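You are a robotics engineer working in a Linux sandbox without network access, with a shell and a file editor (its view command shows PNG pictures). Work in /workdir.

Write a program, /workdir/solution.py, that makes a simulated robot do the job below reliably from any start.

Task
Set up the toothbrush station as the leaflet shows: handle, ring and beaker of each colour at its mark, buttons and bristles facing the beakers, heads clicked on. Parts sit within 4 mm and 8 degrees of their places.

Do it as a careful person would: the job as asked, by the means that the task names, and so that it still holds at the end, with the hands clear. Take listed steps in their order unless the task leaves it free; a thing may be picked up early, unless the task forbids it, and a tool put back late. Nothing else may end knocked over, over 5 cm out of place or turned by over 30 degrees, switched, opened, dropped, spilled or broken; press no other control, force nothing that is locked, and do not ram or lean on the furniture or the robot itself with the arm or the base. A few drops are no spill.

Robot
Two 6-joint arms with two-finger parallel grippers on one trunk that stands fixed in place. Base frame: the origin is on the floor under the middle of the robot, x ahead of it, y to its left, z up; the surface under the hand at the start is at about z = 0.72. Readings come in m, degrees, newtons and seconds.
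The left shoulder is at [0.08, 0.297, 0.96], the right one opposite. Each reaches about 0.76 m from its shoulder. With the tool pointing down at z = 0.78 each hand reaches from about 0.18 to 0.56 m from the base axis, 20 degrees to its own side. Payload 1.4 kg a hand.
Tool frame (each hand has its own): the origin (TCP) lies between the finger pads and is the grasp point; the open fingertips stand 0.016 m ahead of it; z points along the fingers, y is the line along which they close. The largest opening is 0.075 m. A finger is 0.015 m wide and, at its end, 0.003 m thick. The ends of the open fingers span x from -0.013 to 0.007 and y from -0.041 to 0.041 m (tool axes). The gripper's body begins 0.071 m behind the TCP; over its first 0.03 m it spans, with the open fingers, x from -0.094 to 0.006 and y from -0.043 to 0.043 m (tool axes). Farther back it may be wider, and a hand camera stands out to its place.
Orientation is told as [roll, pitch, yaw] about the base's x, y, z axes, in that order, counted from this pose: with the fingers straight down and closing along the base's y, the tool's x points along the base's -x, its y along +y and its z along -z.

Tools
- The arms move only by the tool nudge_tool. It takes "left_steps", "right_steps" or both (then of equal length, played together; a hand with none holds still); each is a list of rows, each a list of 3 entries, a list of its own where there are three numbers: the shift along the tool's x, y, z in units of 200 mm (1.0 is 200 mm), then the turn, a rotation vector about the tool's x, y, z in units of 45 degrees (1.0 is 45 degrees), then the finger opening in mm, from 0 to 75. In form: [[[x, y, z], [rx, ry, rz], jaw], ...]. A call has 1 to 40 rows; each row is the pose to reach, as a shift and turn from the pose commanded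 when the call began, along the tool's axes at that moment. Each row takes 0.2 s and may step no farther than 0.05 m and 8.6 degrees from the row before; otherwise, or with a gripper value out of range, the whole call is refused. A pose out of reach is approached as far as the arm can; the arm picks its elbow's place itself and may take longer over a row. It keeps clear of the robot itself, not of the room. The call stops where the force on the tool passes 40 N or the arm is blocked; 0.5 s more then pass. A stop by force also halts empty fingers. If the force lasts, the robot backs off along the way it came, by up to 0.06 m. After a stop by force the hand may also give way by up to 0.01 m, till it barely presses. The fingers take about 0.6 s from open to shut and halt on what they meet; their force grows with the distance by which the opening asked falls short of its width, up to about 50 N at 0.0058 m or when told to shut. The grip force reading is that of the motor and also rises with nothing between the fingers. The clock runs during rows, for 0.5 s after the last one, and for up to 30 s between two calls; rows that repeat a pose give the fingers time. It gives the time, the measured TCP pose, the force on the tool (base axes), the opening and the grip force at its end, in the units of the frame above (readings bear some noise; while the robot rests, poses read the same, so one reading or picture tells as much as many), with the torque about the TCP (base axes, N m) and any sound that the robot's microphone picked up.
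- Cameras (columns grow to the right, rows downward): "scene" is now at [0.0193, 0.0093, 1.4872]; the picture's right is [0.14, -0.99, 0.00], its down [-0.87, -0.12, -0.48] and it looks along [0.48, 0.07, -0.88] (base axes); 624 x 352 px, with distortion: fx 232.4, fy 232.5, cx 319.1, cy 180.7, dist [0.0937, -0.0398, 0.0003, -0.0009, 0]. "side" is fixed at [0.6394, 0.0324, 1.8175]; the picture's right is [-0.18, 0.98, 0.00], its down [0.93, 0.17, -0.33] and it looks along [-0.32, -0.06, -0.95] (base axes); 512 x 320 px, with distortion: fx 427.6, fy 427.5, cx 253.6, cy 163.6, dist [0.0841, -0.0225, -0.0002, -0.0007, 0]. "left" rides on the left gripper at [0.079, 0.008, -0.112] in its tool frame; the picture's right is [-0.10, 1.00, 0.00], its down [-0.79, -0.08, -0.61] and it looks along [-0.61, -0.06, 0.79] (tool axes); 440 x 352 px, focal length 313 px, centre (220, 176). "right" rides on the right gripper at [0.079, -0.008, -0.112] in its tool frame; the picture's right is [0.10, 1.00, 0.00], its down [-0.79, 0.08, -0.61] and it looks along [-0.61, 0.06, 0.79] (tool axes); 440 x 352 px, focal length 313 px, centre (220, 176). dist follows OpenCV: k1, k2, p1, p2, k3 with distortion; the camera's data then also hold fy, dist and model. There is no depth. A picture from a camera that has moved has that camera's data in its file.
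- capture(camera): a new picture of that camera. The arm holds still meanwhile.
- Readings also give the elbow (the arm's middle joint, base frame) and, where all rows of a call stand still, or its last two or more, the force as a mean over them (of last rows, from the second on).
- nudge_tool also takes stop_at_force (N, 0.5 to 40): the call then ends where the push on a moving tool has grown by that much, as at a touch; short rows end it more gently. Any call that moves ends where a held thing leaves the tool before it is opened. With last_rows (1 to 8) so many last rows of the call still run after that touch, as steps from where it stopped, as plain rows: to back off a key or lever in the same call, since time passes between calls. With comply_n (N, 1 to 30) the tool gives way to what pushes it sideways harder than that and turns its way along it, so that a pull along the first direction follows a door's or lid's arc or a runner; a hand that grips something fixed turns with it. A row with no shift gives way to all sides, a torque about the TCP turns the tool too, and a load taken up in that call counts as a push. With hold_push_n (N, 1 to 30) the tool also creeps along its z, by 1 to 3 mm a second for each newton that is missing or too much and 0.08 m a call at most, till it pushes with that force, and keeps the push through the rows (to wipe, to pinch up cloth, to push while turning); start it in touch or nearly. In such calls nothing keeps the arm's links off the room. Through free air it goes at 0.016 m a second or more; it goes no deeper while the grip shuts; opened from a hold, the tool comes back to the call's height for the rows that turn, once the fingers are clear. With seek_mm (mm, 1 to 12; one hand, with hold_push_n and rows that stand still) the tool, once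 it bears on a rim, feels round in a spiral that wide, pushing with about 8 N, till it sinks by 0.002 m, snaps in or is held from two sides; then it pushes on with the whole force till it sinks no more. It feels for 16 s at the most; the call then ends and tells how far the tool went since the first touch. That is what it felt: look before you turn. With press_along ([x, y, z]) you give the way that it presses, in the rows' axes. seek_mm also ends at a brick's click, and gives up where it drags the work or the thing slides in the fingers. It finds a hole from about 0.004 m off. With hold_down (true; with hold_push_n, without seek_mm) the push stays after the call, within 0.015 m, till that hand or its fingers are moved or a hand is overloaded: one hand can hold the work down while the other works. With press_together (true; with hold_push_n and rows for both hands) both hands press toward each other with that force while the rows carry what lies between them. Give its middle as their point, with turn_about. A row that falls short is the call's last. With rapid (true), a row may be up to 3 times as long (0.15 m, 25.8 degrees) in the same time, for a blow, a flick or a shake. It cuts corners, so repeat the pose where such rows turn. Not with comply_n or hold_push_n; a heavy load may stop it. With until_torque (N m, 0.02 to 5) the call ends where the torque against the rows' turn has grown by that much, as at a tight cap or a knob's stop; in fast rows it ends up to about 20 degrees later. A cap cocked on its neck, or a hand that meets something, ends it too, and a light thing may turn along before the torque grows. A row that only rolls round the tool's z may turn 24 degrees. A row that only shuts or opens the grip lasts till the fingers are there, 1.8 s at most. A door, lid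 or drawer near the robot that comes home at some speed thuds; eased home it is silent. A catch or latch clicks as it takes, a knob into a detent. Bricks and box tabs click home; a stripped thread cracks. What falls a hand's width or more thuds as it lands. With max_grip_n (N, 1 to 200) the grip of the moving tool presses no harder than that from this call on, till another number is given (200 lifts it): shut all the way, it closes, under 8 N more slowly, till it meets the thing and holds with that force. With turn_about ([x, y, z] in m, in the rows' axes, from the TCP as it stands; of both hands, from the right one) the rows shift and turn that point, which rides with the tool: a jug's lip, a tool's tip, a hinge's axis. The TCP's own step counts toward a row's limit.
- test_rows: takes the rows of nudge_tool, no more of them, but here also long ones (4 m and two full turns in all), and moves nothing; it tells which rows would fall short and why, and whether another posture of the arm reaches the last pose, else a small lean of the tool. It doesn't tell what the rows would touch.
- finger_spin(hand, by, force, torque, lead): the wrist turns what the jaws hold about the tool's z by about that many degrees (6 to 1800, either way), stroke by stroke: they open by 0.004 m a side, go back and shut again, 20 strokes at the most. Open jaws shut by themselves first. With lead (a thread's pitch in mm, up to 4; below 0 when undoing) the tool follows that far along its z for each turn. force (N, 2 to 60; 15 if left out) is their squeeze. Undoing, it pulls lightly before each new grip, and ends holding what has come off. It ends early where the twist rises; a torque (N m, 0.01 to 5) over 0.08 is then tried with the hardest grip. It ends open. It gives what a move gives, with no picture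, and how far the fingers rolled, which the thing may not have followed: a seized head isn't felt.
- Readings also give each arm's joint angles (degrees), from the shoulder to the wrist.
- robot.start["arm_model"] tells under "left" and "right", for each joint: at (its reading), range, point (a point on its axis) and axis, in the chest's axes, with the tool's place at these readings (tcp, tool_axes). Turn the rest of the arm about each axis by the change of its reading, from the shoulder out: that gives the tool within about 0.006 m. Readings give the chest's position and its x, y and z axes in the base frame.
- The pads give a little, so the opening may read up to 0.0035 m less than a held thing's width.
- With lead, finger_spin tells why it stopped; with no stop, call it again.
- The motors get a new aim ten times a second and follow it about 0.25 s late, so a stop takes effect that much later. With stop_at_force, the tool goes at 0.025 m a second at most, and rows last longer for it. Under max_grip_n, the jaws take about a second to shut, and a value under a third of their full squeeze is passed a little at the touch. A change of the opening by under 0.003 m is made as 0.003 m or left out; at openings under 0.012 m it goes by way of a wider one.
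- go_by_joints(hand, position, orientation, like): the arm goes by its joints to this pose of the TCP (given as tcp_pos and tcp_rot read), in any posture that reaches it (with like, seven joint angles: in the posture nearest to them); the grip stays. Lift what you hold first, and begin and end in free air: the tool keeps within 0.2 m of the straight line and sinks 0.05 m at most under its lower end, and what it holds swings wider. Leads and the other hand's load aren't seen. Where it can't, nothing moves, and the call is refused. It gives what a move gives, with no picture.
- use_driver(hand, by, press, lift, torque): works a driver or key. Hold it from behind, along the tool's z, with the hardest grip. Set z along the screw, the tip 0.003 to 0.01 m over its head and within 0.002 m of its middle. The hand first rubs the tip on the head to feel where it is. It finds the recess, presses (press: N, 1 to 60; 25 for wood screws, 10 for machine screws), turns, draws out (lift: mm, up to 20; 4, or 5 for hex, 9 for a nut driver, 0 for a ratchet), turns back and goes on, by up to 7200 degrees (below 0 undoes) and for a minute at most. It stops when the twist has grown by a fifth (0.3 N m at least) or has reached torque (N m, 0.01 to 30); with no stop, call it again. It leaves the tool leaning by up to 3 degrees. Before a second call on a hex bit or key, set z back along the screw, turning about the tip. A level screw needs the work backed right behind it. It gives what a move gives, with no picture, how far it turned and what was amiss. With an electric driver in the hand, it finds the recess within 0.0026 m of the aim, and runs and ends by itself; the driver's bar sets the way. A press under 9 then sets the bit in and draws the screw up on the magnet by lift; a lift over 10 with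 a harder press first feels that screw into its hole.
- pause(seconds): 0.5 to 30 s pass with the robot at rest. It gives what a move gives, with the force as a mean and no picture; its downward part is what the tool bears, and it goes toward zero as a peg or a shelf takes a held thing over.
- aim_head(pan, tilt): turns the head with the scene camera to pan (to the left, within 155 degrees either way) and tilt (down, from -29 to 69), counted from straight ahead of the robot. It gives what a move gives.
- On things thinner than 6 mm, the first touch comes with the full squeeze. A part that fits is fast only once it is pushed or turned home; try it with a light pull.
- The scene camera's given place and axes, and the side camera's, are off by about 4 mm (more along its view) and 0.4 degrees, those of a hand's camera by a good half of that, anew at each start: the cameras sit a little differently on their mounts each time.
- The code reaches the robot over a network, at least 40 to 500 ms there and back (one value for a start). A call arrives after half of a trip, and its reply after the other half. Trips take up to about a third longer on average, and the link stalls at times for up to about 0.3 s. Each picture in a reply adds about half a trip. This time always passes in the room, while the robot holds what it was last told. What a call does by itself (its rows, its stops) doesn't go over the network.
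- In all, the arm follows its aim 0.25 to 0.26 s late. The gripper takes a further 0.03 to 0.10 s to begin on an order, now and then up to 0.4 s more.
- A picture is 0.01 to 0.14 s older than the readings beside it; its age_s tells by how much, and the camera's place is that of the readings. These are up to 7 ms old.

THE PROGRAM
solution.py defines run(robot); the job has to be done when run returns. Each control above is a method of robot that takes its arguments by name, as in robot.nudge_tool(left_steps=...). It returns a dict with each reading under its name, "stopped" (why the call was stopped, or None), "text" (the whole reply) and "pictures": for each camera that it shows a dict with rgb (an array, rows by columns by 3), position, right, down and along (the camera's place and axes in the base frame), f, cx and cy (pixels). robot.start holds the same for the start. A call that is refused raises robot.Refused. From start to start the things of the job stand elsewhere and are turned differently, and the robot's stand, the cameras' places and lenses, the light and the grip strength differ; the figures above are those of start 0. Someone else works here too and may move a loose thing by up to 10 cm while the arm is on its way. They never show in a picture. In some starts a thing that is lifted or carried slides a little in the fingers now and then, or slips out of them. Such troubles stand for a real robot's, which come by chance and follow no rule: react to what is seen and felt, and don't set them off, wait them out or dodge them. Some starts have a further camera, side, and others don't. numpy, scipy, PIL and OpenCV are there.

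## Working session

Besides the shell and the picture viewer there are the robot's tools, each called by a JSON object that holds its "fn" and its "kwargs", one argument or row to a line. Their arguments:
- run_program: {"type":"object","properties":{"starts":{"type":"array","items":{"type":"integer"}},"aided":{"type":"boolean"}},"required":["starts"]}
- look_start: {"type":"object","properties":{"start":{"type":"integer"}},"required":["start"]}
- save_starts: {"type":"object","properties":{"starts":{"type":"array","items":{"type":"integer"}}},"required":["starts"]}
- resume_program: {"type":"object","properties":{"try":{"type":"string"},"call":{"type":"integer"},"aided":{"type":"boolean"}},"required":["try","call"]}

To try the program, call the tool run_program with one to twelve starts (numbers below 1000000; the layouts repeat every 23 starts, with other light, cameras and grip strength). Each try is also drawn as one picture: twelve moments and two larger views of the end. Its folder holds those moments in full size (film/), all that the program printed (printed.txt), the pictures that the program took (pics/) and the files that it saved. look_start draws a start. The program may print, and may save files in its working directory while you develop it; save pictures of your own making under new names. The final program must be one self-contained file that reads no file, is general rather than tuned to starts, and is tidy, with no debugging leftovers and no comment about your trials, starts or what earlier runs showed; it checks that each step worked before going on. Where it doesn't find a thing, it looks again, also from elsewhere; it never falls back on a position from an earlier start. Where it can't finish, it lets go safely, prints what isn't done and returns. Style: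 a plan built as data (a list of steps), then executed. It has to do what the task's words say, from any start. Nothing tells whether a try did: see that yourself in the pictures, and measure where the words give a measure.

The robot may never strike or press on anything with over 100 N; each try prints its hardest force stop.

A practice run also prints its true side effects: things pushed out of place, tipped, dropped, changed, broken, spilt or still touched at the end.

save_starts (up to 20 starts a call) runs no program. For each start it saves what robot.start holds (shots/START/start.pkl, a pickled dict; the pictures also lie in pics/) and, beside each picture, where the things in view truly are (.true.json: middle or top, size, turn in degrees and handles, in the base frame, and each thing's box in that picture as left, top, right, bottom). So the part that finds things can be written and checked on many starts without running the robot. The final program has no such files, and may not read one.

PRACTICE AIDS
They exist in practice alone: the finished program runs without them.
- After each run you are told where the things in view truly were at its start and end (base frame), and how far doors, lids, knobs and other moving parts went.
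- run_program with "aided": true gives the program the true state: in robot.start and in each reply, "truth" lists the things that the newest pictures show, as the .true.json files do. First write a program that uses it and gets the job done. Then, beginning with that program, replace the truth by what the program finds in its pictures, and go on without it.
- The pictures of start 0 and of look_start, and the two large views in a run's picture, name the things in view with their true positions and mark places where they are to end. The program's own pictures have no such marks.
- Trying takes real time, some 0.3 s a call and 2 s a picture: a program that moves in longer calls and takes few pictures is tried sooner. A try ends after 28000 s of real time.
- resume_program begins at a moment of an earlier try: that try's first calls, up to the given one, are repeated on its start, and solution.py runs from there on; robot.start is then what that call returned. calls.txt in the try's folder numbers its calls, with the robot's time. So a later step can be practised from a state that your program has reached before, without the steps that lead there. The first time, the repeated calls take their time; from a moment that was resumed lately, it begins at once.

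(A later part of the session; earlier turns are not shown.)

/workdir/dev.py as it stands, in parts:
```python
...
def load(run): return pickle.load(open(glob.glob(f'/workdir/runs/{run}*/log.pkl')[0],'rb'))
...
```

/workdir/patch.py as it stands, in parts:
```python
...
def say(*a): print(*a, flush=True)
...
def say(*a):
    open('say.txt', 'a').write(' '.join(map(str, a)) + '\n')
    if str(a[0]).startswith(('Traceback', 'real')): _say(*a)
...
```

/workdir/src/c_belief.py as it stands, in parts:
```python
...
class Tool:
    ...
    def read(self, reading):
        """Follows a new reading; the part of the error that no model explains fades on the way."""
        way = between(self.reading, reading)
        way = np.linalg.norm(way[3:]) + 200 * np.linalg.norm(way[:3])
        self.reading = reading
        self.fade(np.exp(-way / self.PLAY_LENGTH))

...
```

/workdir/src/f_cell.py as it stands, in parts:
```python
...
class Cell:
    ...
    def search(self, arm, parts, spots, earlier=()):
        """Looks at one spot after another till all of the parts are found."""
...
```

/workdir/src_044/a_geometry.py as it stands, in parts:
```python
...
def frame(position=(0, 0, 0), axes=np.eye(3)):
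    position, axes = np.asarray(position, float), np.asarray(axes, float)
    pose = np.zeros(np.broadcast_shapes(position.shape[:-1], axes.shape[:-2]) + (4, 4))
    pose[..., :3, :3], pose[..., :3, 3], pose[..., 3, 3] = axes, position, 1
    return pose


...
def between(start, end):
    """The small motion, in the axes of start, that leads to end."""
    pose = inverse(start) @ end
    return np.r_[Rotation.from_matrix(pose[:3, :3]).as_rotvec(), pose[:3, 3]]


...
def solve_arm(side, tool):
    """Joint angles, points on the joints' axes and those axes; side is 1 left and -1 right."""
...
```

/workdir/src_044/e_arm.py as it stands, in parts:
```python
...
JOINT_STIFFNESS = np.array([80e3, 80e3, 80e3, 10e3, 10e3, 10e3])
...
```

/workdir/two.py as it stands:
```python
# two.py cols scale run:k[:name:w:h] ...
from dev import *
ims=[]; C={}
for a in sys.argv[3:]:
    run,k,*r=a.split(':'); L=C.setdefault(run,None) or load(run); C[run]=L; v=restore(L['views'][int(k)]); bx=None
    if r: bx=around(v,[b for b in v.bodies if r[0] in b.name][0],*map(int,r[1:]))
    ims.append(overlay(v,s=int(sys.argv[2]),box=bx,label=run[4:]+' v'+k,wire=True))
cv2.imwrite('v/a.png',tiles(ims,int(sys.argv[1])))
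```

View /workdir/runs/047_start525/film.png

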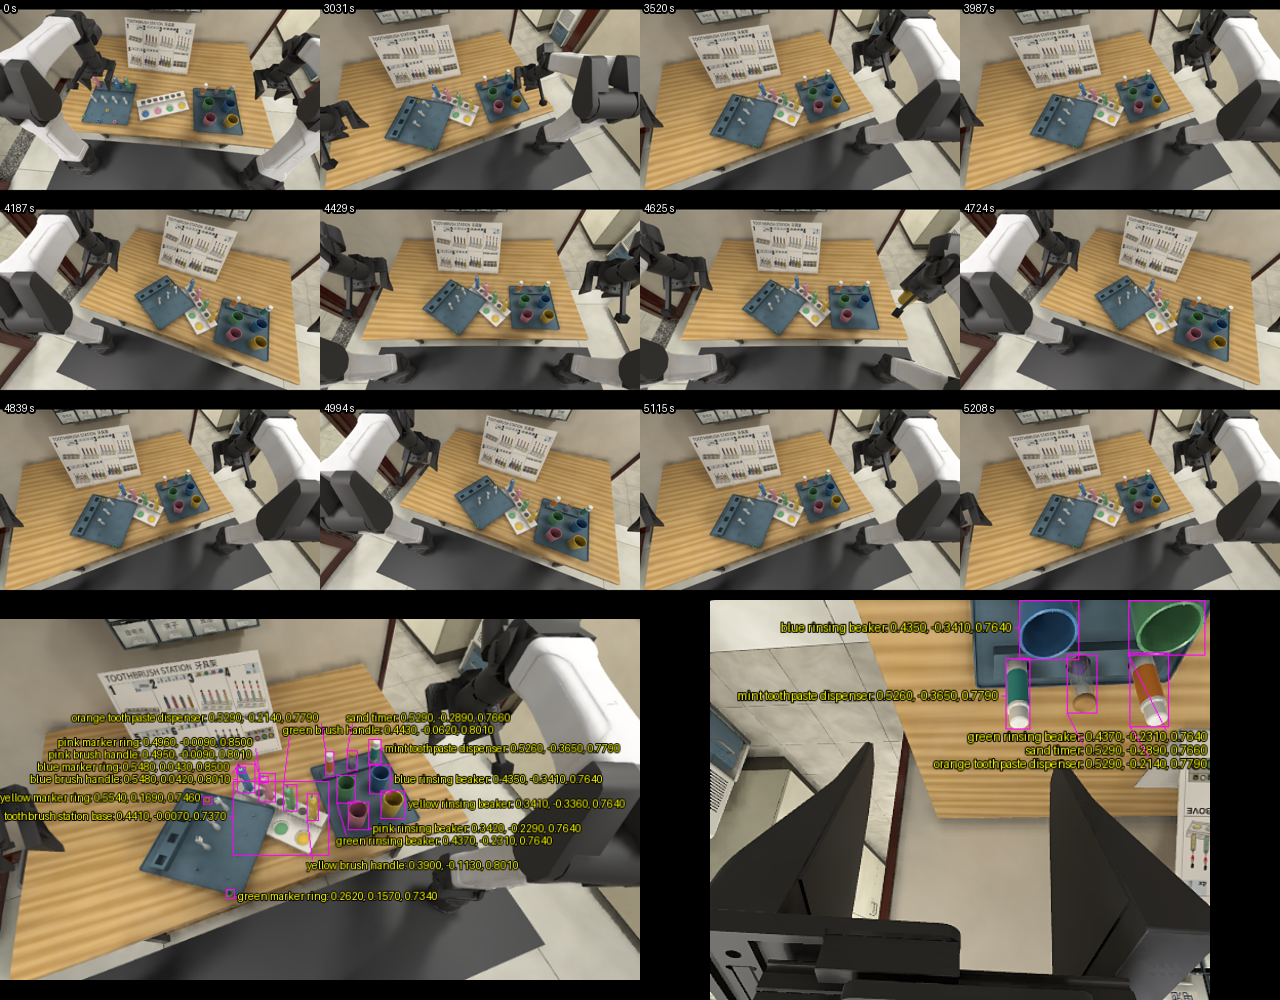

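```bash
cd /workdir && awk '/== set in the green ring 0/,/== set in the yellow ring 0/' runs/047_start525/say.txt | cut -c1-210 | grep -v vantage
```

```text
== set in the green ring 0 562s
 #250 v78 L: base n152 0.74 x0 d0.7; left tray n216 1.00 x0 d0.3
   grasp 3 20 89.9379599777632 0.0
 #252 v79 L: left tray n173 0.71 x3 d1.8; green ring n33 1.00 x0 d0.6
   felt 2.1 lag 6.7
 #258 v80 L: green ring n39 0.97 x1 d0.8
   miss [-0.1 -0.  -0.9] width 18.1 18.2
   pull [0.7 0.6 2.6] rise [-2.3 -1.9  4.1] w 18.1
   rock [np.int64(5)]
   out [-9.7  0.9 -0.5 -2.3  6.   1.1] [1.8 3.9 0.7] 18.1
   back [ 0.6 -0.2  0.3 -1.2  4.8  2.1] [ 2.1 -2.2  1.4] 17.9
   pull [ 1.  -0.5  2.5] rise [-4.8  0.9  5. ] w 17.9
   rock [np.int64(5)]
   out [-10.8   1.4   0.2  -4.9   3.    2.3] [ 1.2  1.9 -0.8] 17.9
   back [ 0.   0.4  0.3 -3.5  2.8  2.8] [ 1.5 -3.4 -0.5] 17.7
   pull [ 0.6 -1.7  3. ] rise [-5.2  0.6  4.4] w 17.7
   rock [np.int64(5)]
   #274 STOPPED stopped in row 10 (left hand): the held thing left the tool; the commanded pose is now the measured one
! set in the green ring the green ring slipped out of the fingers #276
== set in the green ring 1 626s
 #279 v81 L: 
    found green ring [306.2 499.8 723.4] -90 err [-3.8  4.8 -2.6]
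 #281 v82 L: base n178 0.75 x1 d1.2; left tray n225 0.86 x46/n229 0.99 x1 d6.5
   gone yellow ring [363.9 377.1 723.5]
    found yellow ring [357.8 377.6 723.7] -90 err [-2.2  4.6 -1.3]
   grasp 3 20 419.9672153300881 -330.0
 #283 v83 L: base n123 0.80 x0 d0.8; left tray n183 0.57 x2/n168 0.90 x4 d6.5; green ring n35 0.80 x2 d2.2
   felt 2.4 lag 7.0
 #289 v84 L: left tray MISS n103 0.47 x1/n105 0.53 x1 d1.4; green ring n42 0.83 x0 d0.3
   miss [-0.5 -0.1 -1.1] width 17.5 18.2
   pull [-0.5  0.2  2.7] rise [-0.7 -1.2  4.2] w 17.5
   rock [np.int64(5)]
   out [-8.6  5.7  0.5  2.8  8.2  2.1] [-0.7 -0.5  1. ] 16.9
   back [ 1.1 -0.8  1.4  3.9  9.   3.7] [-1.7 -4.   1.1] 16.7
   pull [-0.5 -0.7  2. ] rise [0.1 5.  7. ] w 16.7
   rock [np.int64(5)]
   out [-8.3  6.   1.2  1.5  9.9  3.1] [0.4 0.5 0.1] 16.5
   back [ 1.4 -0.8  1.4  3.6 10.9  4. ] [-1.4 -5.2  0.9] 16.299999999999997
   pull [-1.8 -2.2  2.2] rise [-0.1  6.4  7. ] w 16.299999999999997
   rock [np.int64(5)]
   #306 STOPPED stopped in row 9 (left hand): the held thing left the tool; the commanded pose is now the measured one
! set in the green ring the green ring slipped out of the fingers #308
== set in the green ring 2 700s
 #310 v85 L: 
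    found green ring [304.4 506.  720.5] -90 err [-4.6  4.  -4.5]
 #312 v86 L: base n155 0.65 x2/n154 0.65 x1 d1.8; left tray n229 0.15 x10/n211 1.00 x3 d12.3
   gone yellow ring [357.8 377.5 723.6]
   gone blue head [421.6 339.6 724.1]
   gone pink head [422.6 277.5 724.1]
   gone green head [420.5 401.8 724.1]
   gone yellow head [419.5 464.  724.1]
    found yellow ring [351.2 382.7 723.9] -90 err [-3.8  4.7 -1.1]
    found blue head [409.5 405.7 724.8] -92 
    found pink head [408.1 343.  724.7] -92 
    found green head [406.8 280.8 724.7] -91 
    found yellow head [411.  467.6 724.5] -91 
   grasp 3 20 89.99064630367182 0.0
 #314 v87 L: left tray n174 0.63 x2/n175 0.70 x4 d3.0; green ring n33 1.00 x0 d0.6
   felt 4.3 lag 8.8
 #320 v88 L: green ring n39 1.00 x1 d0.7
   miss [-0.9  1.4 -1.3] width 18.1 18.2
   pull [-0.1 -0.2  2.7] rise [-1.8 -1.7  4.2] w 18.1
   rock [np.int64(5)]
   out [-9.7  0.8 -0.7 -1.9  7.7  1.5] [1.3 2.1 0.7] 17.9
   back [ 1.2  0.1  0.3 -2.   7.   2.4] [ 2.4 -2.   1.5] 17.7
   pull [ 0.4 -2.1  2.3] rise [-5.5  2.4  5.4] w 17.7
   rock [np.int64(5)]
   out [-10.2   1.2   0.2  -3.6   6.1   2.4] [ 1.2  1.9 -0.5] 17.9
   back [ 1.   0.   0.5 -1.9  6.4  2.4] [ 2.5 -1.9  0.8] 17.7
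   pull [ 1.1 -0.8  1.7] rise [-4.7  2.5  6. ] w 17.7
   lifted lag 8.0
 #335 v89 L: green ring n37 0.92 x2 d0.9
 #337 v90 R: base n256 0.98 x2 d1.8; blue handle n31 0.68 x0/n31 0.65 x0 d0.1; pink handle n39 0.90 x0 d0.1; green handle n71 0.93 x1 d0.4; yellow handle n44 0.82 x0 d0.1
   #338 STOPPED stopped in row 18 (left hand): the arm was blocked; the commanded pose is now the measured one
! set in the green ring the left hand fell short of its goal #340
== set in the green ring 3 776s
 #342 v91 R: base MISS n248 0.07 x1/n255 0.06 x1 d2.1; blue handle MISS n28 0.07 x0/n28 0.07 x0 d0.1; pink handle MISS n35 0.00 x0/n35 0.00 x0 d0.0; green handle MISS n62 0.08 x1/n63 0.08 x0 d0.6; yellow handle
! set in the green ring the base is no longer where it was #343
== set in the green ring 4 782s
overview True [442.1  -7.4 720. ] -92 err [ 7.1 -4.4  0. ]
 #349 v93 R: base n671 0.92 x3 d11.3; blue handle n55 0.96 x0 d0.2; pink handle n60 0.85 x0 d0.2; green handle n79 0.87 x1 d0.4; yellow handle n70 0.99 x1 d0.4; finger n104 0.98 x0 d0.1; finger n103 0.94 x1 d0.
 #351 v94 R: base n747 0.93 x0 d0.5; pink handle n71 0.94 x0 d0.3; green handle n87 0.95 x0 d0.2; finger n104 0.99 x0 d0.2; finger n106 0.95 x1 d0.2
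 #354 v95 R: base n252 0.98 x1 d1.0; blue handle n29 0.62 x0/n29 0.55 x0 d0.1; pink handle n38 0.79 x1 d0.2; green handle n69 0.91 x1 d0.5; yellow handle n46 0.78 x0 d0.1
   #355 STOPPED stopped in row 18 (left hand): the held thing left the tool; the commanded pose is now the measured one
   #355 SOUND ['heard: thud, thud']
! set in the green ring the green ring slipped out of the fingers #355
== set in the yellow ring 0 812s
```

```bash
cd /workdir && grep -h "lifted lag" runs/04[47]*/say.txt | wc -l; python3 - <<'EOF'
import glob,re,collections
d=collections.defaultdict(list); p=collections.defaultdict(list)
for f in glob.glob('runs/04[2467]*/say.txt'):
    kind=None
    for l in open(f):
        if l.startswith('=='):
            kind=l.split()[-3]
        if 'lifted lag' in l: d[kind].append((float(l.split()[-1]), f[5:17]))
        if l.startswith('   pull'): p[kind].append((f[5:17], l.strip()[:90]))
for k,v in d.items():
    v.sort(); print(k,len(v),'median',v[len(v)//2][0],'top',v[-6:])
for k,v in p.items():
    print(k,len(v))
    for x in v[:70]: print('  ',x)
EOF
```

```text
452
handle 153 median 9.0 top [(12.3, '047_start515'), (12.3, '047_start515'), (12.7, '042_start400'), (13.1, '044_start477'), (13.2, '044_start477'), (14.1, '044_start463')]
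ring 157 median 2.1 top [(4.0, '042_start400'), (4.0, '044_start468'), (4.0, '047_start518'), (4.3, '047_start515'), (4.4, '042_start404'), (8.0, '047_start525')]
head 145 median 2.7 top [(4.8, '047_start515'), (5.0, '042_start400'), (5.0, '042_start403'), (5.1, '042_start400'), (5.7, '047_start518'), (6.4, '044_start468')]
dispenser 76 median 7.7 top [(9.7, '042_start400'), (9.7, '044_start463'), (10.0, '046_start489'), (10.3, '046_start489'), (10.8, '042_start400'), (10.8, '047_start518')]
timer 37 median 4.3 top [(5.8, '044_start481'), (6.1, '044_start468'), (6.2, '044_start475'), (6.3, '044_start482'), (7.0, '042_start400'), (19.6, '044_start477')]
beaker 149 median 4.1 top [(6.6, '047_start515'), (6.6, '047_start518'), (6.7, '042_start403'), (6.8, '044_start482'), (6.9, '047_start515'), (8.0, '044_start477')]
ring 88
   ('047_start516', 'pull [-0.7 -0.3  1.9] rise [-0.   0.2  5.5] w 16.9')
   ('047_start516', 'pull [-0.  -0.7  1.7] rise [-0.1 -0.4  6.6] w 16.7')
   ('047_start516', 'pull [0.6 0.3 0.7] rise [-1.1 -0.8  5.9] w 16.7')
   ('044_start463', 'pull [ 2.3 -0.4  0.6] rise [-1.5  0.1  5.3] w 18.0')
   ('044_start463', 'pull [0.5 0.4 0.7] rise [-1.7 -0.4  5.7] w 16.7')
   ('047_start520', 'pull [ 1.8 -0.2 -0.9] rise [-0.3 -0.4  7.3] w 17.8')
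   ('047_start520', 'pull [ 1.4  0.8 -0.2] rise [-1.2 -1.   6.9] w 17.0')
   ('042_start428', 'pull [-0.2  0.   1.9] rise [-0.8  0.1  5.8] w 18.0')
   ('042_start428', 'pull [0.4 0.  1. ] rise [-0.6  0.3  7.3] w 17.7')
   ('042_start428', 'pull [ 1.2  1.  -0.3] rise [-0.2 -0.3  7.1] w 16.8')
   ('042_start416', 'pull [-1.2 -0.2  2.1] rise [-1.1  0.2  5.6] w 17.8')
   ('042_start416', 'pull [ 1.1  0.6 -0.1] rise [-0.3 -0.   8. ] w 17.4')
   ('042_start420', 'pull [ 1.8 -0.   0.2] rise [-0.1  0.   6.9] w 17.2')
   ('042_start420', 'pull [ 1.5 -1.2  0. ] rise [-0.6  0.2  6.7] w 16.8')
   ('042_start420', 'pull [0.7 0.6 0.5] rise [-1.  -0.7  6.3] w 17.5')
   ('047_start528', 'pull [-2.1  0.7  0.3] rise [1.  0.4 7.1] w 16.6')
   ('047_start528', 'pull [-1.9 -0.9  1.1] rise [-0.1 -0.   5.7] w 17.3')
   ('047_start528', 'pull [-0.7  1.3  0.9] rise [ 0.6 -0.5  6.8] w 17.0')
   ('047_start515', 'pull [-0.1 -0.6  0.1] rise [-0.5  0.5  6.7] w 18.0')
   ('047_start525', 'pull [ 0.  -0.4  0.4] rise [-0.7 -0.4  6.7] w 16.9')
   ('047_start525', 'pull [-0.1  0.3  2.1] rise [-1.2 -0.2  5.5] w 18.1')
   ('047_start525', 'pull [-0.3 -0.6  0.9] rise [-0.4  0.1  7.4] w 17.7')
   ('047_start525', 'pull [0.7 0.6 2.6] rise [-2.3 -1.9  4.1] w 18.1')
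   ('047_start525', 'pull [ 1.  -0.5  2.5] rise [-4.8  0.9  5. ] w 17.9')
   ('047_start525', 'pull [ 0.6 -1.7  3. ] rise [-5.2  0.6  4.4] w 17.7')
   ('047_start525', 'pull [-0.5  0.2  2.7] rise [-0.7 -1.2  4.2] w 17.5')
   ('047_start525', 'pull [-0.5 -0.7  2. ] rise [0.1 5.  7. ] w 16.7')
   ('047_start525', 'pull [-1.8 -2.2  2.2] rise [-0.1  6.4  7. ] w 16.299999999999997')
   ('047_start525', 'pull [-0.1 -0.2  2.7] rise [-1.8 -1.7  4.2] w 18.1')
   ('047_start525', 'pull [ 0.4 -2.1  2.3] rise [-5.5  2.4  5.4] w 17.7')
   ('047_start525', 'pull [ 1.1 -0.8  1.7] rise [-4.7  2.5  6. ] w 17.7')
   ('044_start481', 'pull [ 1.6  0.1 -0.1] rise [-0.   0.   7.1] w 17.7')
   ('044_start481', 'pull [-1.1 -0.6  1.4] rise [-0.5 -0.2  5.9] w 17.7')
   ('042_start415', 'pull [-1.5 -0.4  1.6] rise [-0.8 -0.   6.3] w 16.8')
   ('044_start460', 'pull [-1.2 -0.9  1.3] rise [-1.2 -0.3  5.7] w 16.8')
   ('046_start489', 'pull [-0.9 -0.6  2.7] rise [1.3 0.3 5.7] w 17.2')
   ('046_start489', 'pull [1.2 0.7 1.1] rise [ 1.2 -0.8  7.6] w 16.9')
   ('046_start489', 'pull [-3.4  0.6  1. ] rise [0.9 0.2 6.5] w 17.4')
   ('046_start489', 'pull [-0.4  0.1  2. ] rise [ 0.6 -0.3  6.6] w 17.2')
   ('046_start489', 'pull [-0.2 -0.6  2.8] rise [-0.6  0.1  6.7] w 16.9')
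   ('046_start489', 'pull [0.8 2.5 0.9] rise [ 0.3 -1.6  7.9] w 16.9')
   ('042_start400', 'pull [ 2.9  0.3 -0.2] rise [-1.3  0.   6.6] w 18.0')
   ('044_start475', 'pull [-2.1  0.6  1.3] rise [0.1 0.4 6.1] w 17.8')
   ('044_start475', 'pull [ 1.6 -0.2  0.3] rise [-0.4  0.1  6.5] w 16.7')
   ('044_start467', 'pull [-0.1  0.   0.3] rise [-0.9  0.2  6.4] w 17.8')
   ('044_start467', 'pull [-1.6 -0.9  1.5] rise [-0.6  0.2  5.7] w 16.9')
   ('044_start467', 'pull [ 1.5 -0.6  0.5] rise [0.3 0.3 7. ] w 17.2')
   ('044_start465', 'pull [-0.4 -0.1  0.7] rise [-1.6  0.1  5.8] w 17.7')
   ('044_start465', 'pull [-0.9 -0.8  0.3] rise [-0.9 -0.4  6.3] w 17.7')
   ('044_start465', 'pull [-0.3 -1.2  0.6] rise [-0.   0.7  6.7] w 17.9')
   ('047_start524', 'pull [-2.3  0.2  2.3] rise [-0.1 -0.2  5.8] w 17.6')
   ('047_start524', 'pull [-1.6  0.8  1.9] rise [1.  0.1 6.8] w 17.5')
   ('047_start524', 'pull [-1.4  0.1  0.9] rise [1.1 0.4 7.6] w 17.5')
   ('047_start524', 'pull [-0.8  1.   2.9] rise [-0.5 -0.5  5.8] w 18.0')
   ('047_start524', 'pull [ 0.7 -0.6  0.6] rise [-0.7  0.1  7.7] w 17.6')
   ('047_start524', 'pull [-0.6 -0.1  0.1] rise [ 0.3 -0.2  6.9] w 17.5')
   ('042_start403', 'pull [-0.  -0.5  0.1] rise [-0.7  0.2  6.6] w 16.8')
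   ('042_start429', 'pull [ 0.1 -0.7  0.2] rise [ 0.1 -0.   6.9] w 17.8')
   ('042_start429', 'pull [-1.2 -0.5  0.6] rise [-0.   0.4  6.5] w 16.8')
   ('044_start464', 'pull [ 1.5 -1.  -0.9] rise [-0.1 -0.3  7.4] w 16.9')
   ('044_start464', 'pull [-1.3  1.2 -0.2] rise [ 0.1 -0.3  7.3] w 17.6')
   ('044_start464', 'pull [-0.2  0.1  2. ] rise [-0.2 -0.   6.1] w 17.2')
   ('044_start464', 'pull [-0.6 -1.1  0.9] rise [-0.9  0.4  7.3] w 16.7')
   ('042_start409', 'pull [-2.8  0.4  1.2] rise [ 1.7 -0.3  6.6] w 17.5')
   ('042_start409', 'pull [ 0.3 -0.5  1.5] rise [-0.3  0.4  6.3] w 18.1')
   ('042_start409', 'pull [-1.2 -0.3  0.9] rise [-0.1  0.8  6.9] w 18.1')
   ('042_start404', 'pull [3.1 1.7 0.2] rise [-1.4  0.4  6. ] w 16.8')
   ('047_start512', 'pull [-0.3 -0.5 -0.2] rise [1.1 0.4 7.5] w 17.3')
   ('047_start512', 'pull [ 0.4 -0.6 -1.5] rise [-0.4 -0.2  7.2] w 16.7')
   ('047_start507', 'pull [ 0.1 -0.9  0.5] rise [-0.2  0.1  6.7] w 16.9')
timer 10
   ('047_start520', 'pull [0.3 1.4 1.2] rise [-0.4 -0.3  5.8] w 25.0')
   ('042_start428', 'pull [0.6 0.5 1.1] rise [-1.4 -0.4  5.2] w 24.8')
   ('044_start460', 'pull [ 0.4 -0.6  1.6] rise [-1.5  0.1  5.2] w 25.0')
   ('044_start475', 'pull [-2.5 -0.1  2.5] rise [-0.7  0.7  0.7] w 24.8')
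   ('044_start475', 'pull [-3.   0.2  0.4] rise [ 9.3  2.4 14.7] w 24.6')
   ('042_start429', 'pull [-5.1 -0.7  3.1] rise [0.  0.6 0.7] w 25.0')
   ('042_start429', 'pull [-0.8  0.3  0.2] rise [ 8.7  2.9 14.8] w 24.6')
   ('044_start477', 'pull [-7.3 -1.   2.3] rise [-0.1  0.5  0.5] w 24.9')
   ('044_start477', 'pull [ 0.5  0.2 -0.1] rise [-3.1 -1.9  5.8] w 24.6')
   ('042_start414', 'pull [-0.5 -0.3  1.4] rise [-0.4 -0.2  5.9] w 24.8')
```

```bash
cd /workdir && grep -B14 -A8 'lifted lag 19.6' runs/044_start477/say.txt | cut -c1-200 | grep -v vantage; cat > t80.py <<'EOF'
import pickle, glob, re, numpy as np, solution as S
from scipy.spatial.transform import Rotation
def pull(side, reading, command):
    _, points, axes = S.solve_arm(side, reading)
    given = np.c_[axes, np.cross(points - reading[:3, 3], axes)]
    way = np.kron(np.eye(2), reading[:3, :3]) @ S.between(reading, command)
    return np.linalg.solve(given.T @ (given / S.JOINT_STIFFNESS[:, None]), way)[3:]
out = []
for f in sorted(glob.glob('runs/04[47]*/say.txt')):
    L = open(f).read().split('\n'); kind = None; todo = []
    for i, l in enumerate(L):
        if l.startswith('=='): kind = l.split()[-3]
        if 'lifted lag' in l and kind in ('ring', 'timer'):
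            n = int(re.search(r'#(\d+)', ' '.join(x for x in L[i+1:i+4] if ' v' in x and x.startswith(' #'))).group(1))
            todo.append((kind, float(l.split()[-1]), n))
    if not todo: continue
    calls = {c[0]: c for c in pickle.load(open(f.replace('say.txt', 'log.pkl'), 'rb'))['calls']}
    for kind, lag, n in todo:
        if n - 1 not in calls: continue
        hand = int(kind == 'timer'); name = ('left', 'right')[hand]
        rep = calls[n - 1][3]
        cmd = calls[min(k for k in calls if k > n - 1)][4][hand]
        R = Rotation.from_euler('xyz', rep[f'{name}_tcp_rot'], degrees=True).as_matrix()
        reading = S.frame(np.array(rep[f'{name}_tcp_pos']) * 1000, R) @ S.FINGERS_DOWN
        out.append((kind, lag, round(pull(1 - 2 * hand, reading, cmd)[2], 1), round(cmd[2, 3] - reading[2, 3], 1), f[5:17]))
for kind in ('ring', 'timer'):
    v = sorted((o for o in out if o[0] == kind), key=lambda o: -o[2]); print(kind, len(v), v[:8], v[len(v)//2])
EOF
python3 t80.py
```

```text
 #592 v176 L: base MISS n256 0.51 x3/n266 0.53 x2 d1.2; pink handle n66 0.73 x0 d0.1; green handle n47 0.96 x1 d0.3; yellow handle n34 0.94 x0 d0.1; orange dispenser n58 0.83 x2 d1.8
   left [0.4 0.7 0.6] rot [ 0.7  0.7 11.3]
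== set in the sand timer 0 1362s
 #594 v177 R: right tray n164 0.95 x2 d1.5
   grasp 72 62 400.7973519999462 -310.0
 #596 v178 R: sand timer n61 0.87 x6 d2.2
 #599 v179 R: sand timer n78 0.87 x5 d2.1
   miss [-0.5  0.3  0.4] width 24.9 25.3
   pull [-7.3 -1.   2.3] rise [-0.1  0.5  0.5] w 24.9
   rock [np.int64(7), np.int64(11)]
   out [ 16.4 -23.9   3.2  12.2   4.   32.1] [-4.6 -2.2 -4.2] 26.4
   back [-0.3  0.8 -0.3 -4.8 -1.2  4.4] [ 2.4 -0.5 -0.8] 24.6
   pull [ 0.5  0.2 -0.1] rise [-3.1 -1.9  5.8] w 24.6
   lifted lag 19.6
 #610 v180 R: sand timer n97 0.85 x5 d3.9
 #612 v181 L: base n414 0.95 x3 d1.6; blue handle n85 0.95 x0 d0.3; pink handle n46 0.93 x2 d0.5; green handle n52 0.90 x2 d0.3; yellow handle n29 0.79 x0 d0.1
 #615 v182 R: blue handle n120 0.81 x2 d1.3; pink handle n106 0.98 x1 d0.5; green handle n103 0.98 x2 d0.5; yellow handle n52 0.90 x1 d0.3; sand timer n98 0.87 x1 d0.2
 #616 v183 L: base n411 0.94 x0 d0.2; blue handle n84 0.96 x0 d0.2; pink handle n46 0.98 x2 d0.5; green handle n48 0.77 x0 d0.2; yellow handle n15 0.87 x0 d0.2; sand timer n52 0.79 x6/n56 0.91 x1/n56 
 #618 v184 L: base n373 0.95 x1 d1.1; blue handle n55 0.85 x0 d0.2; pink handle n33 0.94 x0 d0.2; green handle n45 0.96 x0 d0.3; yellow handle n15 0.93 x0 d0.1; sand timer n45 0.64 x2/n47 0.89 x2 d2.7
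 #620 v185 R: blue handle n67 0.78 x1 d0.6; pink handle n122 0.98 x1 d0.2; green handle n116 0.99 x2 d0.4; yellow handle n41 1.00 x1 d0.3; sand timer n96 0.76 x1/n95 0.66 x5/n106 0.53 x9/n93 0.43 x23/
ring 99 [('ring', 8.0, np.float64(4.3), np.float64(5.7), '047_start525'), ('ring', 3.8, np.float64(3.8), np.float64(2.5), '047_start525'), ('ring', 2.2, np.float64(3.0), np.float64(1.5), '047_start507'), ('ring', 2.2, np.float64(3.0), np.float64(1.5), '047_start508'), ('ring', 1.6, np.float64(2.9), np.float64(1.4), '047_start524'), ('ring', 2.5, np.float64(2.6), np.float64(1.6), '047_start512'), ('ring', 2.7, np.float64(2.5), np.float64(2.3), '047_start512'), ('ring', 3.0, np.float64(2.5), np.float64(2.2), '047_start525')] ('ring', 1.6, np.float64(1.3), np.float64(1.4), '044_start482')
timer 23 [('timer', 19.6, np.float64(4.3), np.float64(18.9), '044_start477'), ('timer', 4.1, np.float64(3.4), np.float64(3.7), '047_start520'), ('timer', 3.7, np.float64(3.2), np.float64(3.0), '044_start460'), ('timer', 5.0, np.float64(2.8), np.float64(4.7), '044_start464'), ('timer', 6.3, np.float64(2.7), np.float64(6.4), '044_start482'), ('timer', 5.0, np.float64(2.3), np.float64(4.5), '044_start476'), ('timer', 6.1, np.float64(2.2), np.float64(5.8), '044_start468'), ('timer', 5.7, np.float64(2.1), np.float64(5.0), '044_start465')] ('timer', 2.3, np.float64(1.8), np.float64(2.3), '044_start471')
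```

```bash
cd /workdir && rm -f v/a.png; python3 two.py 3 1 044_start477:178 044_start477:179 044_start477:180 047_start525:87 047_start525:88 047_start525:89; sed -n '/^60[5-9]\|^61[0-4]/p' runs/044_start477/calls.txt | cut -c1-250 | head -12
```

```text
605 1393.7 s nudge_tool
606 1399.9 s nudge_tool
607 1405.9 s nudge_tool
608 1408.5 s nudge_tool
609 1410.9 s nudge_tool
610 1411.0 s capture
611 1419.5 s nudge_tool
612 1419.6 s capture
613 1430.6 s nudge_tool
614 1433.0 s nudge_tool
```

View /workdir/v/a.png

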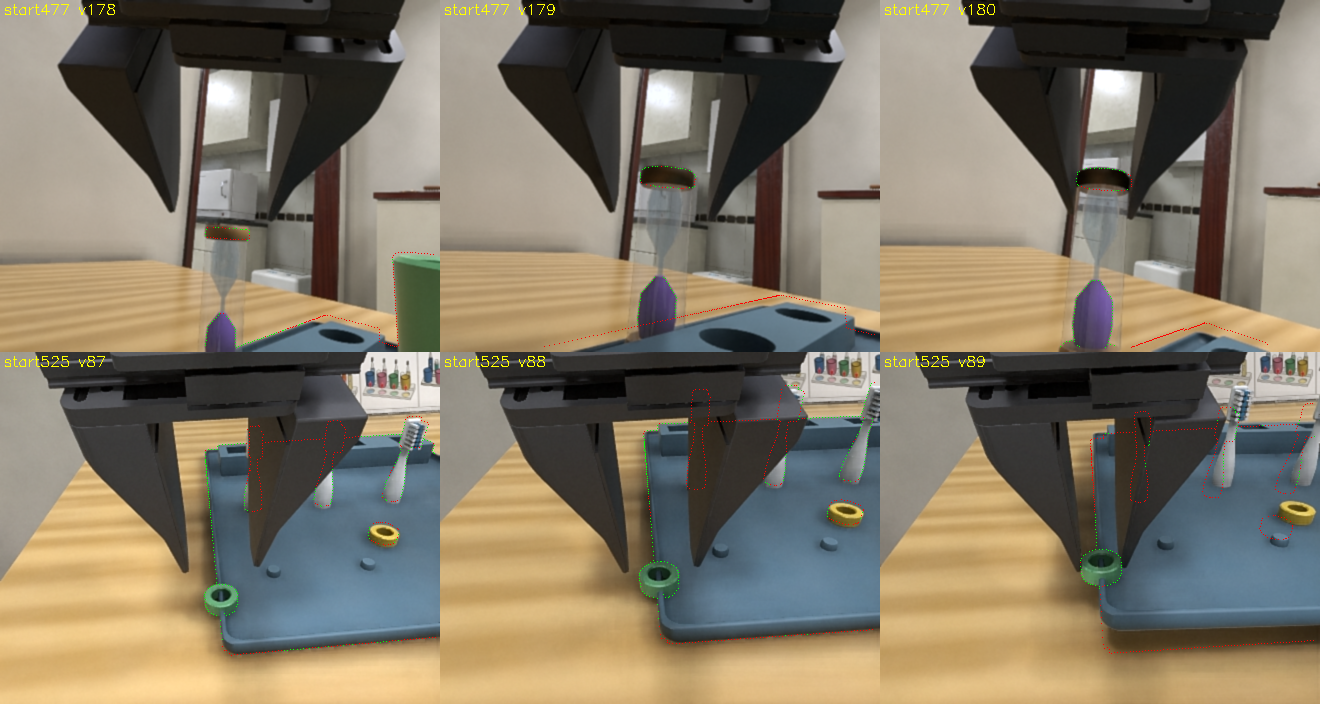

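```bash
cd /workdir && ls -la exp3*.py; for f in exp33.py exp34.py exp35.py exp36.py; do echo "--- $f"; grep -v '^\s*$' $f | cut -c1-170 | head -60; done; ls runs | grep -E '^03[2-8]' | tr '\n' ' '
```

```text
-rw-r--r-- 1 agent agent 2838 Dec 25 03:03 exp3.py
-rw-r--r-- 1 agent agent 2503 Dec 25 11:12 exp30.py
-rw-r--r-- 1 agent agent 3363 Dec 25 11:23 exp33.py
-rw-r--r-- 1 agent agent 2862 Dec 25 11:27 exp34.py
-rw-r--r-- 1 agent agent  479 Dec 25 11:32 exp35.py
-rw-r--r-- 1 agent agent  648 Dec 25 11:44 exp36.py
-rw-r--r-- 1 agent agent   80 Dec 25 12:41 exp38.py
-rw-r--r-- 1 agent agent  692 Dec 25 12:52 exp39.py
--- exp33.py
import os
KS = {230.9: 19, 249.9: 203, 234.5: 226, 267.1: 249}
_best_of = best_of
WANT = [None]
def best_of(arm, paths, jaws, ignore, bonus, room, least=1., in_sight=None):
    if in_sight is not None and WANT[0] is not None:
        bonus = bonus - 40 * (1 - abs(paths[:, 2, :3, 1] @ WANT[0])) * 10
    return _best_of(arm, paths, jaws, ignore, bonus, room, least, in_sight)
def rock_loose(arm, part, tray):
    start, foot = arm.pose, part.pose[:3, 3]
    side = unit(start[:3, 1] * [1, 1, 0]); side *= np.sign(side @ (tray.pose[:3, 3] - foot))   # toward the tray's middle
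    plans = {0: [(1, 9, 24, 8, 500)] * 3, 1: [(-1, 7, 32, 4, 300), (1, 9, 24, 8, 500)] * 2,
             2: [(1, 9, 28, 8, 500)] * 3, 3: [(1, 9, 20, 8, 400), (-1, 9, 20, 8, 400)] * 2}[VAR]
    say('   side', side)
    for sign, reach, amp, down, torque in plans + [(0,) * 5]:
        arm.creep(arm.command_for(shift(z=7) @ start))
        say('   pull', arm.pull(), 'rise', (arm.pose - start)[:3, 3], 'w', arm.width)
        if arm.pull()[2] < 1.8:
            return
        if not sign: break
        arm.creep(arm.command_for(start))
        arm.set_jaw(0, max_grip_n=200)
        pivot = frame(foot + sign * reach * side)
        axis = np.cross(UP, sign * side)
        path = pivot @ turn(np.arange(0, amp + 1, 2), axis) @ inverse(pivot) @ start
        count = np.argmin(np.r_[np.minimum(arm.slack(path), arm.clearance(path, arm.width, (tray,), None, -np.inf)), 0] > 1)
        path = path[:max(count, 1)]
        point = carry(inverse(start), pivot[None, :3, 3])[0]
        arm.creep(arm.pressing(start, -down * UP, point), pace=6)
        for chunk in np.array_split(np.arange(len(path)), 3):
            arm.creep(*[arm.pressing(path[k], -down * UP, point, min(k / 3, 1) * torque * axis) for k in chunk], pace=6)
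            say('   out', count, 2 * chunk[-1], between(pivot, arm.pose @ inverse(start) @ pivot) / ([DEG] * 3 + [1] * 3), arm.pull(), round(arm.width, 1), LOG['calls'][-
        arm.cell.look(arm)
        arm.creep(arm.command_for(path[-1]), pace=6)
        arm.creep(*[arm.pressing(pose, 1.5 * UP, point) for pose in path[::-1]], pace=8)
        say('   back', between(pivot, arm.pose @ inverse(start) @ pivot) / ([DEG] * 3 + [1] * 3), arm.pull(), arm.width)
    arm.creep(arm.command_for(start))
    raise Trouble(f'the {part.name} is stuck in the tray')
def run(robot):
    global K, VAR
    K = KS[min(KS, key=lambda f: abs(f - robot.start['pictures']['scene']['f']))]
    VAR = {19: 0, 203: 1, 226: 2, 249: 3}[K]
    cell = Cell(robot)
    say('variant', K, VAR)
    find_base(cell)
    arm = cell.arms[0]
    cell.search(arm, cell.waiting(arm), tray_spots(cell, arm)); cell.measure_tray(0)
    part = cell.part('ring', 'green')
    h = cell.part('handle', 'green'); h.restart(cell.base, holder_of(cell, h)[1], STANDING)
    tray = cell.trays[0]
    WANT[0] = np.array([0, 1., 0]) if VAR < 2 else np.array([1., 0, 0])
    say('tray', tray.pose[:3, 3], heading(tray.pose))
    try: pick(cell, arm, part)
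    except Trouble as e: say('!', e)
    if not arm.held:
        arm.set_jaw(40); arm.move(backed_off(arm.pose, 40))
        cell.view_from_above(arm, tray.pose[:3, 3])
    else:
        arm.move(shift(z=25) @ arm.pose, pace=6); say('lag', arm.lag)
    cell.look(arm, tray); say('tray', tray.pose[:3, 3], heading(tray.pose))
--- exp34.py
KS = {230.9: 19, 249.9: 203, 234.5: 226, 267.1: 249}
def run(robot):
    K = KS[min(KS, key=lambda f: abs(f - robot.start['pictures']['scene']['f']))]
    VAR = {19: 0, 203: 1, 226: 2, 249: 3}[K]
    cell = Cell(robot)
    say('variant', K, VAR)
    find_base(cell)
    arm = cell.arms[0]
    cell.search(arm, cell.waiting(arm), tray_spots(cell, arm)); cell.measure_tray(0)
    part, tray = cell.part('ring', 'green'), cell.trays[0]
    say('tray', tray.pose[:3, 3], heading(tray.pose))
    tilt = (4, 12, 12, 20)[VAR]
    for yaw in (90, -90):
        grasp = Grasp(part, 4.2, tilt, yaw + heading(tray.pose) + 90 - heading(upright(part.pose)))
        s = arm.slack(upright(part.pose) @ grasp.local)
        say('slack', yaw, s)
        if s > 5: break
    goal = pose_on(part, grasp.local)
    come_near(cell, arm, part, goal, 30.)
    arm.move(shift(z=20) @ goal(), pace=8, jaw=RING_FEELING_JAW)
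    feel_height(arm, part, shift(z=13) @ goal(), RING_HEIGHT, (4.5,))
    arm.set_jaw(30); cell.look(arm, part); arm.set_jaw(24)
    arm.reach(lambda: shift(z=10) @ goal(), .8)
    arm.creep(arm.command_for(shift(z=-3) @ goal()), pace=2.5)
    say('   miss', between(goal(), arm.pose)[3:])
    arm.set_jaw(0, max_grip_n=200)
    cell.look(arm)
    start, foot = arm.pose, part.pose[:3, 3]
    side = unit(start[:3, 1] * [1, 1, 0]); side *= np.sign(side[0])
    say('   side', side, arm.width)
    for sign, amp, down in [(1, 10, 6), (-1, 10, 6), (1, 16, 6), (-1, 16, 6)][VAR % 2:]:
        pivot = frame(foot + sign * 10 * side + 4 * UP)
        axis = np.cross(UP, sign * side)
        path = pivot @ turn(np.arange(0, amp + 1, 2), axis) @ inverse(pivot) @ start
        point = carry(inverse(start), pivot[None, :3, 3])[0]
        arm.creep(arm.pressing(start, -down * UP, point), pace=6)
        for chunk in np.array_split(np.arange(len(path)), 3):
            arm.creep(*[arm.pressing(path[k], -down * UP, point, min(k / 3, 1) * 500 * axis) for k in chunk], pace=6)
            say('   out', 2 * chunk[-1], between(pivot, arm.pose @ inverse(start) @ pivot) / ([DEG] * 3 + [1] * 3), arm.pull(), round(arm.width, 1), LOG['calls'][-1][3][a
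        cell.look(arm)
        arm.creep(arm.command_for(path[-1]), pace=6)
        arm.creep(*[arm.command_for(pose) for pose in path[::-1]], pace=8)
        say('   back', between(pivot, arm.pose @ inverse(start) @ pivot) / ([DEG] * 3 + [1] * 3), arm.pull(), arm.width)
        if arm.width < 10: break
        arm.creep(arm.command_for(shift(z=7) @ start))
        say('   pull', arm.pull(), 'rise', (arm.pose - start)[:3, 3], 'w', arm.width)
        if arm.pull()[2] < 1.8: break
        arm.creep(arm.command_for(shift(z=-2) @ start)); arm.set_jaw(24); arm.creep(arm.command_for(shift(z=-3) @ start)); arm.set_jaw(0)
    arm.set_jaw(40); arm.move(backed_off(arm.pose, 40)); cell.look(arm, part)
--- exp35.py
def run(robot):
    cell = Cell(robot)
    find_base(cell)
    arm = cell.arms[0]
    cell.search(arm, cell.waiting(arm), tray_spots(cell, arm)); cell.measure_tray(0)
    for colour in BRUSH_COLOURS:
        ring = cell.part('ring', colour)
        if not ring.known: continue
        before = ring.pose[:3, 3].copy()
        say('==', ring.name, before)
        try: draw_out(cell, arm, ring); say('   MOVED', ring.pose[:3, 3] - before)
        except Trouble as e: say('!', e)
--- exp36.py
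def run(robot):
    cell = Cell(robot)
    find_base(cell)
    arm = cell.arms[0]
    cell.search(arm, cell.waiting(arm), tray_spots(cell, arm)); cell.measure_tray(0)
    for colour in BRUSH_COLOURS:
        ring = cell.part('ring', colour)
        if not ring.known: continue
        for k in range(2):
            before = ring.pose[:3, 3].copy()
            say('==', ring.name, before)
            try:
                set_free(cell, arm, ring); cell.look(arm, ring); say('   MOVED', ring.pose[:3, 3] - before)
                if np.linalg.norm(ring.pose[:3, 3] - before) > 20: break
            except Trouble as e: say('!', e)
    arm.park()
032_start15 032_start17 032_start19 032_start201 032_start203 032_start222 032_start226 032_start249 033_start19 033_start203 033_start226 033_start249 034_start19 034_start203 034_start226 034_start249 035_start12 035_start4 035_start5 035_start8 036_start1 036_start18 036_start7 037_start302 037_start303 037_start304 037_start306 037_start307 037_start308 037_start310 037_start315 037_start316 037_start317 037_start319 037_start320 038_start302 038_start303 038_start307 038_start308 038_start311 038_start331 
```

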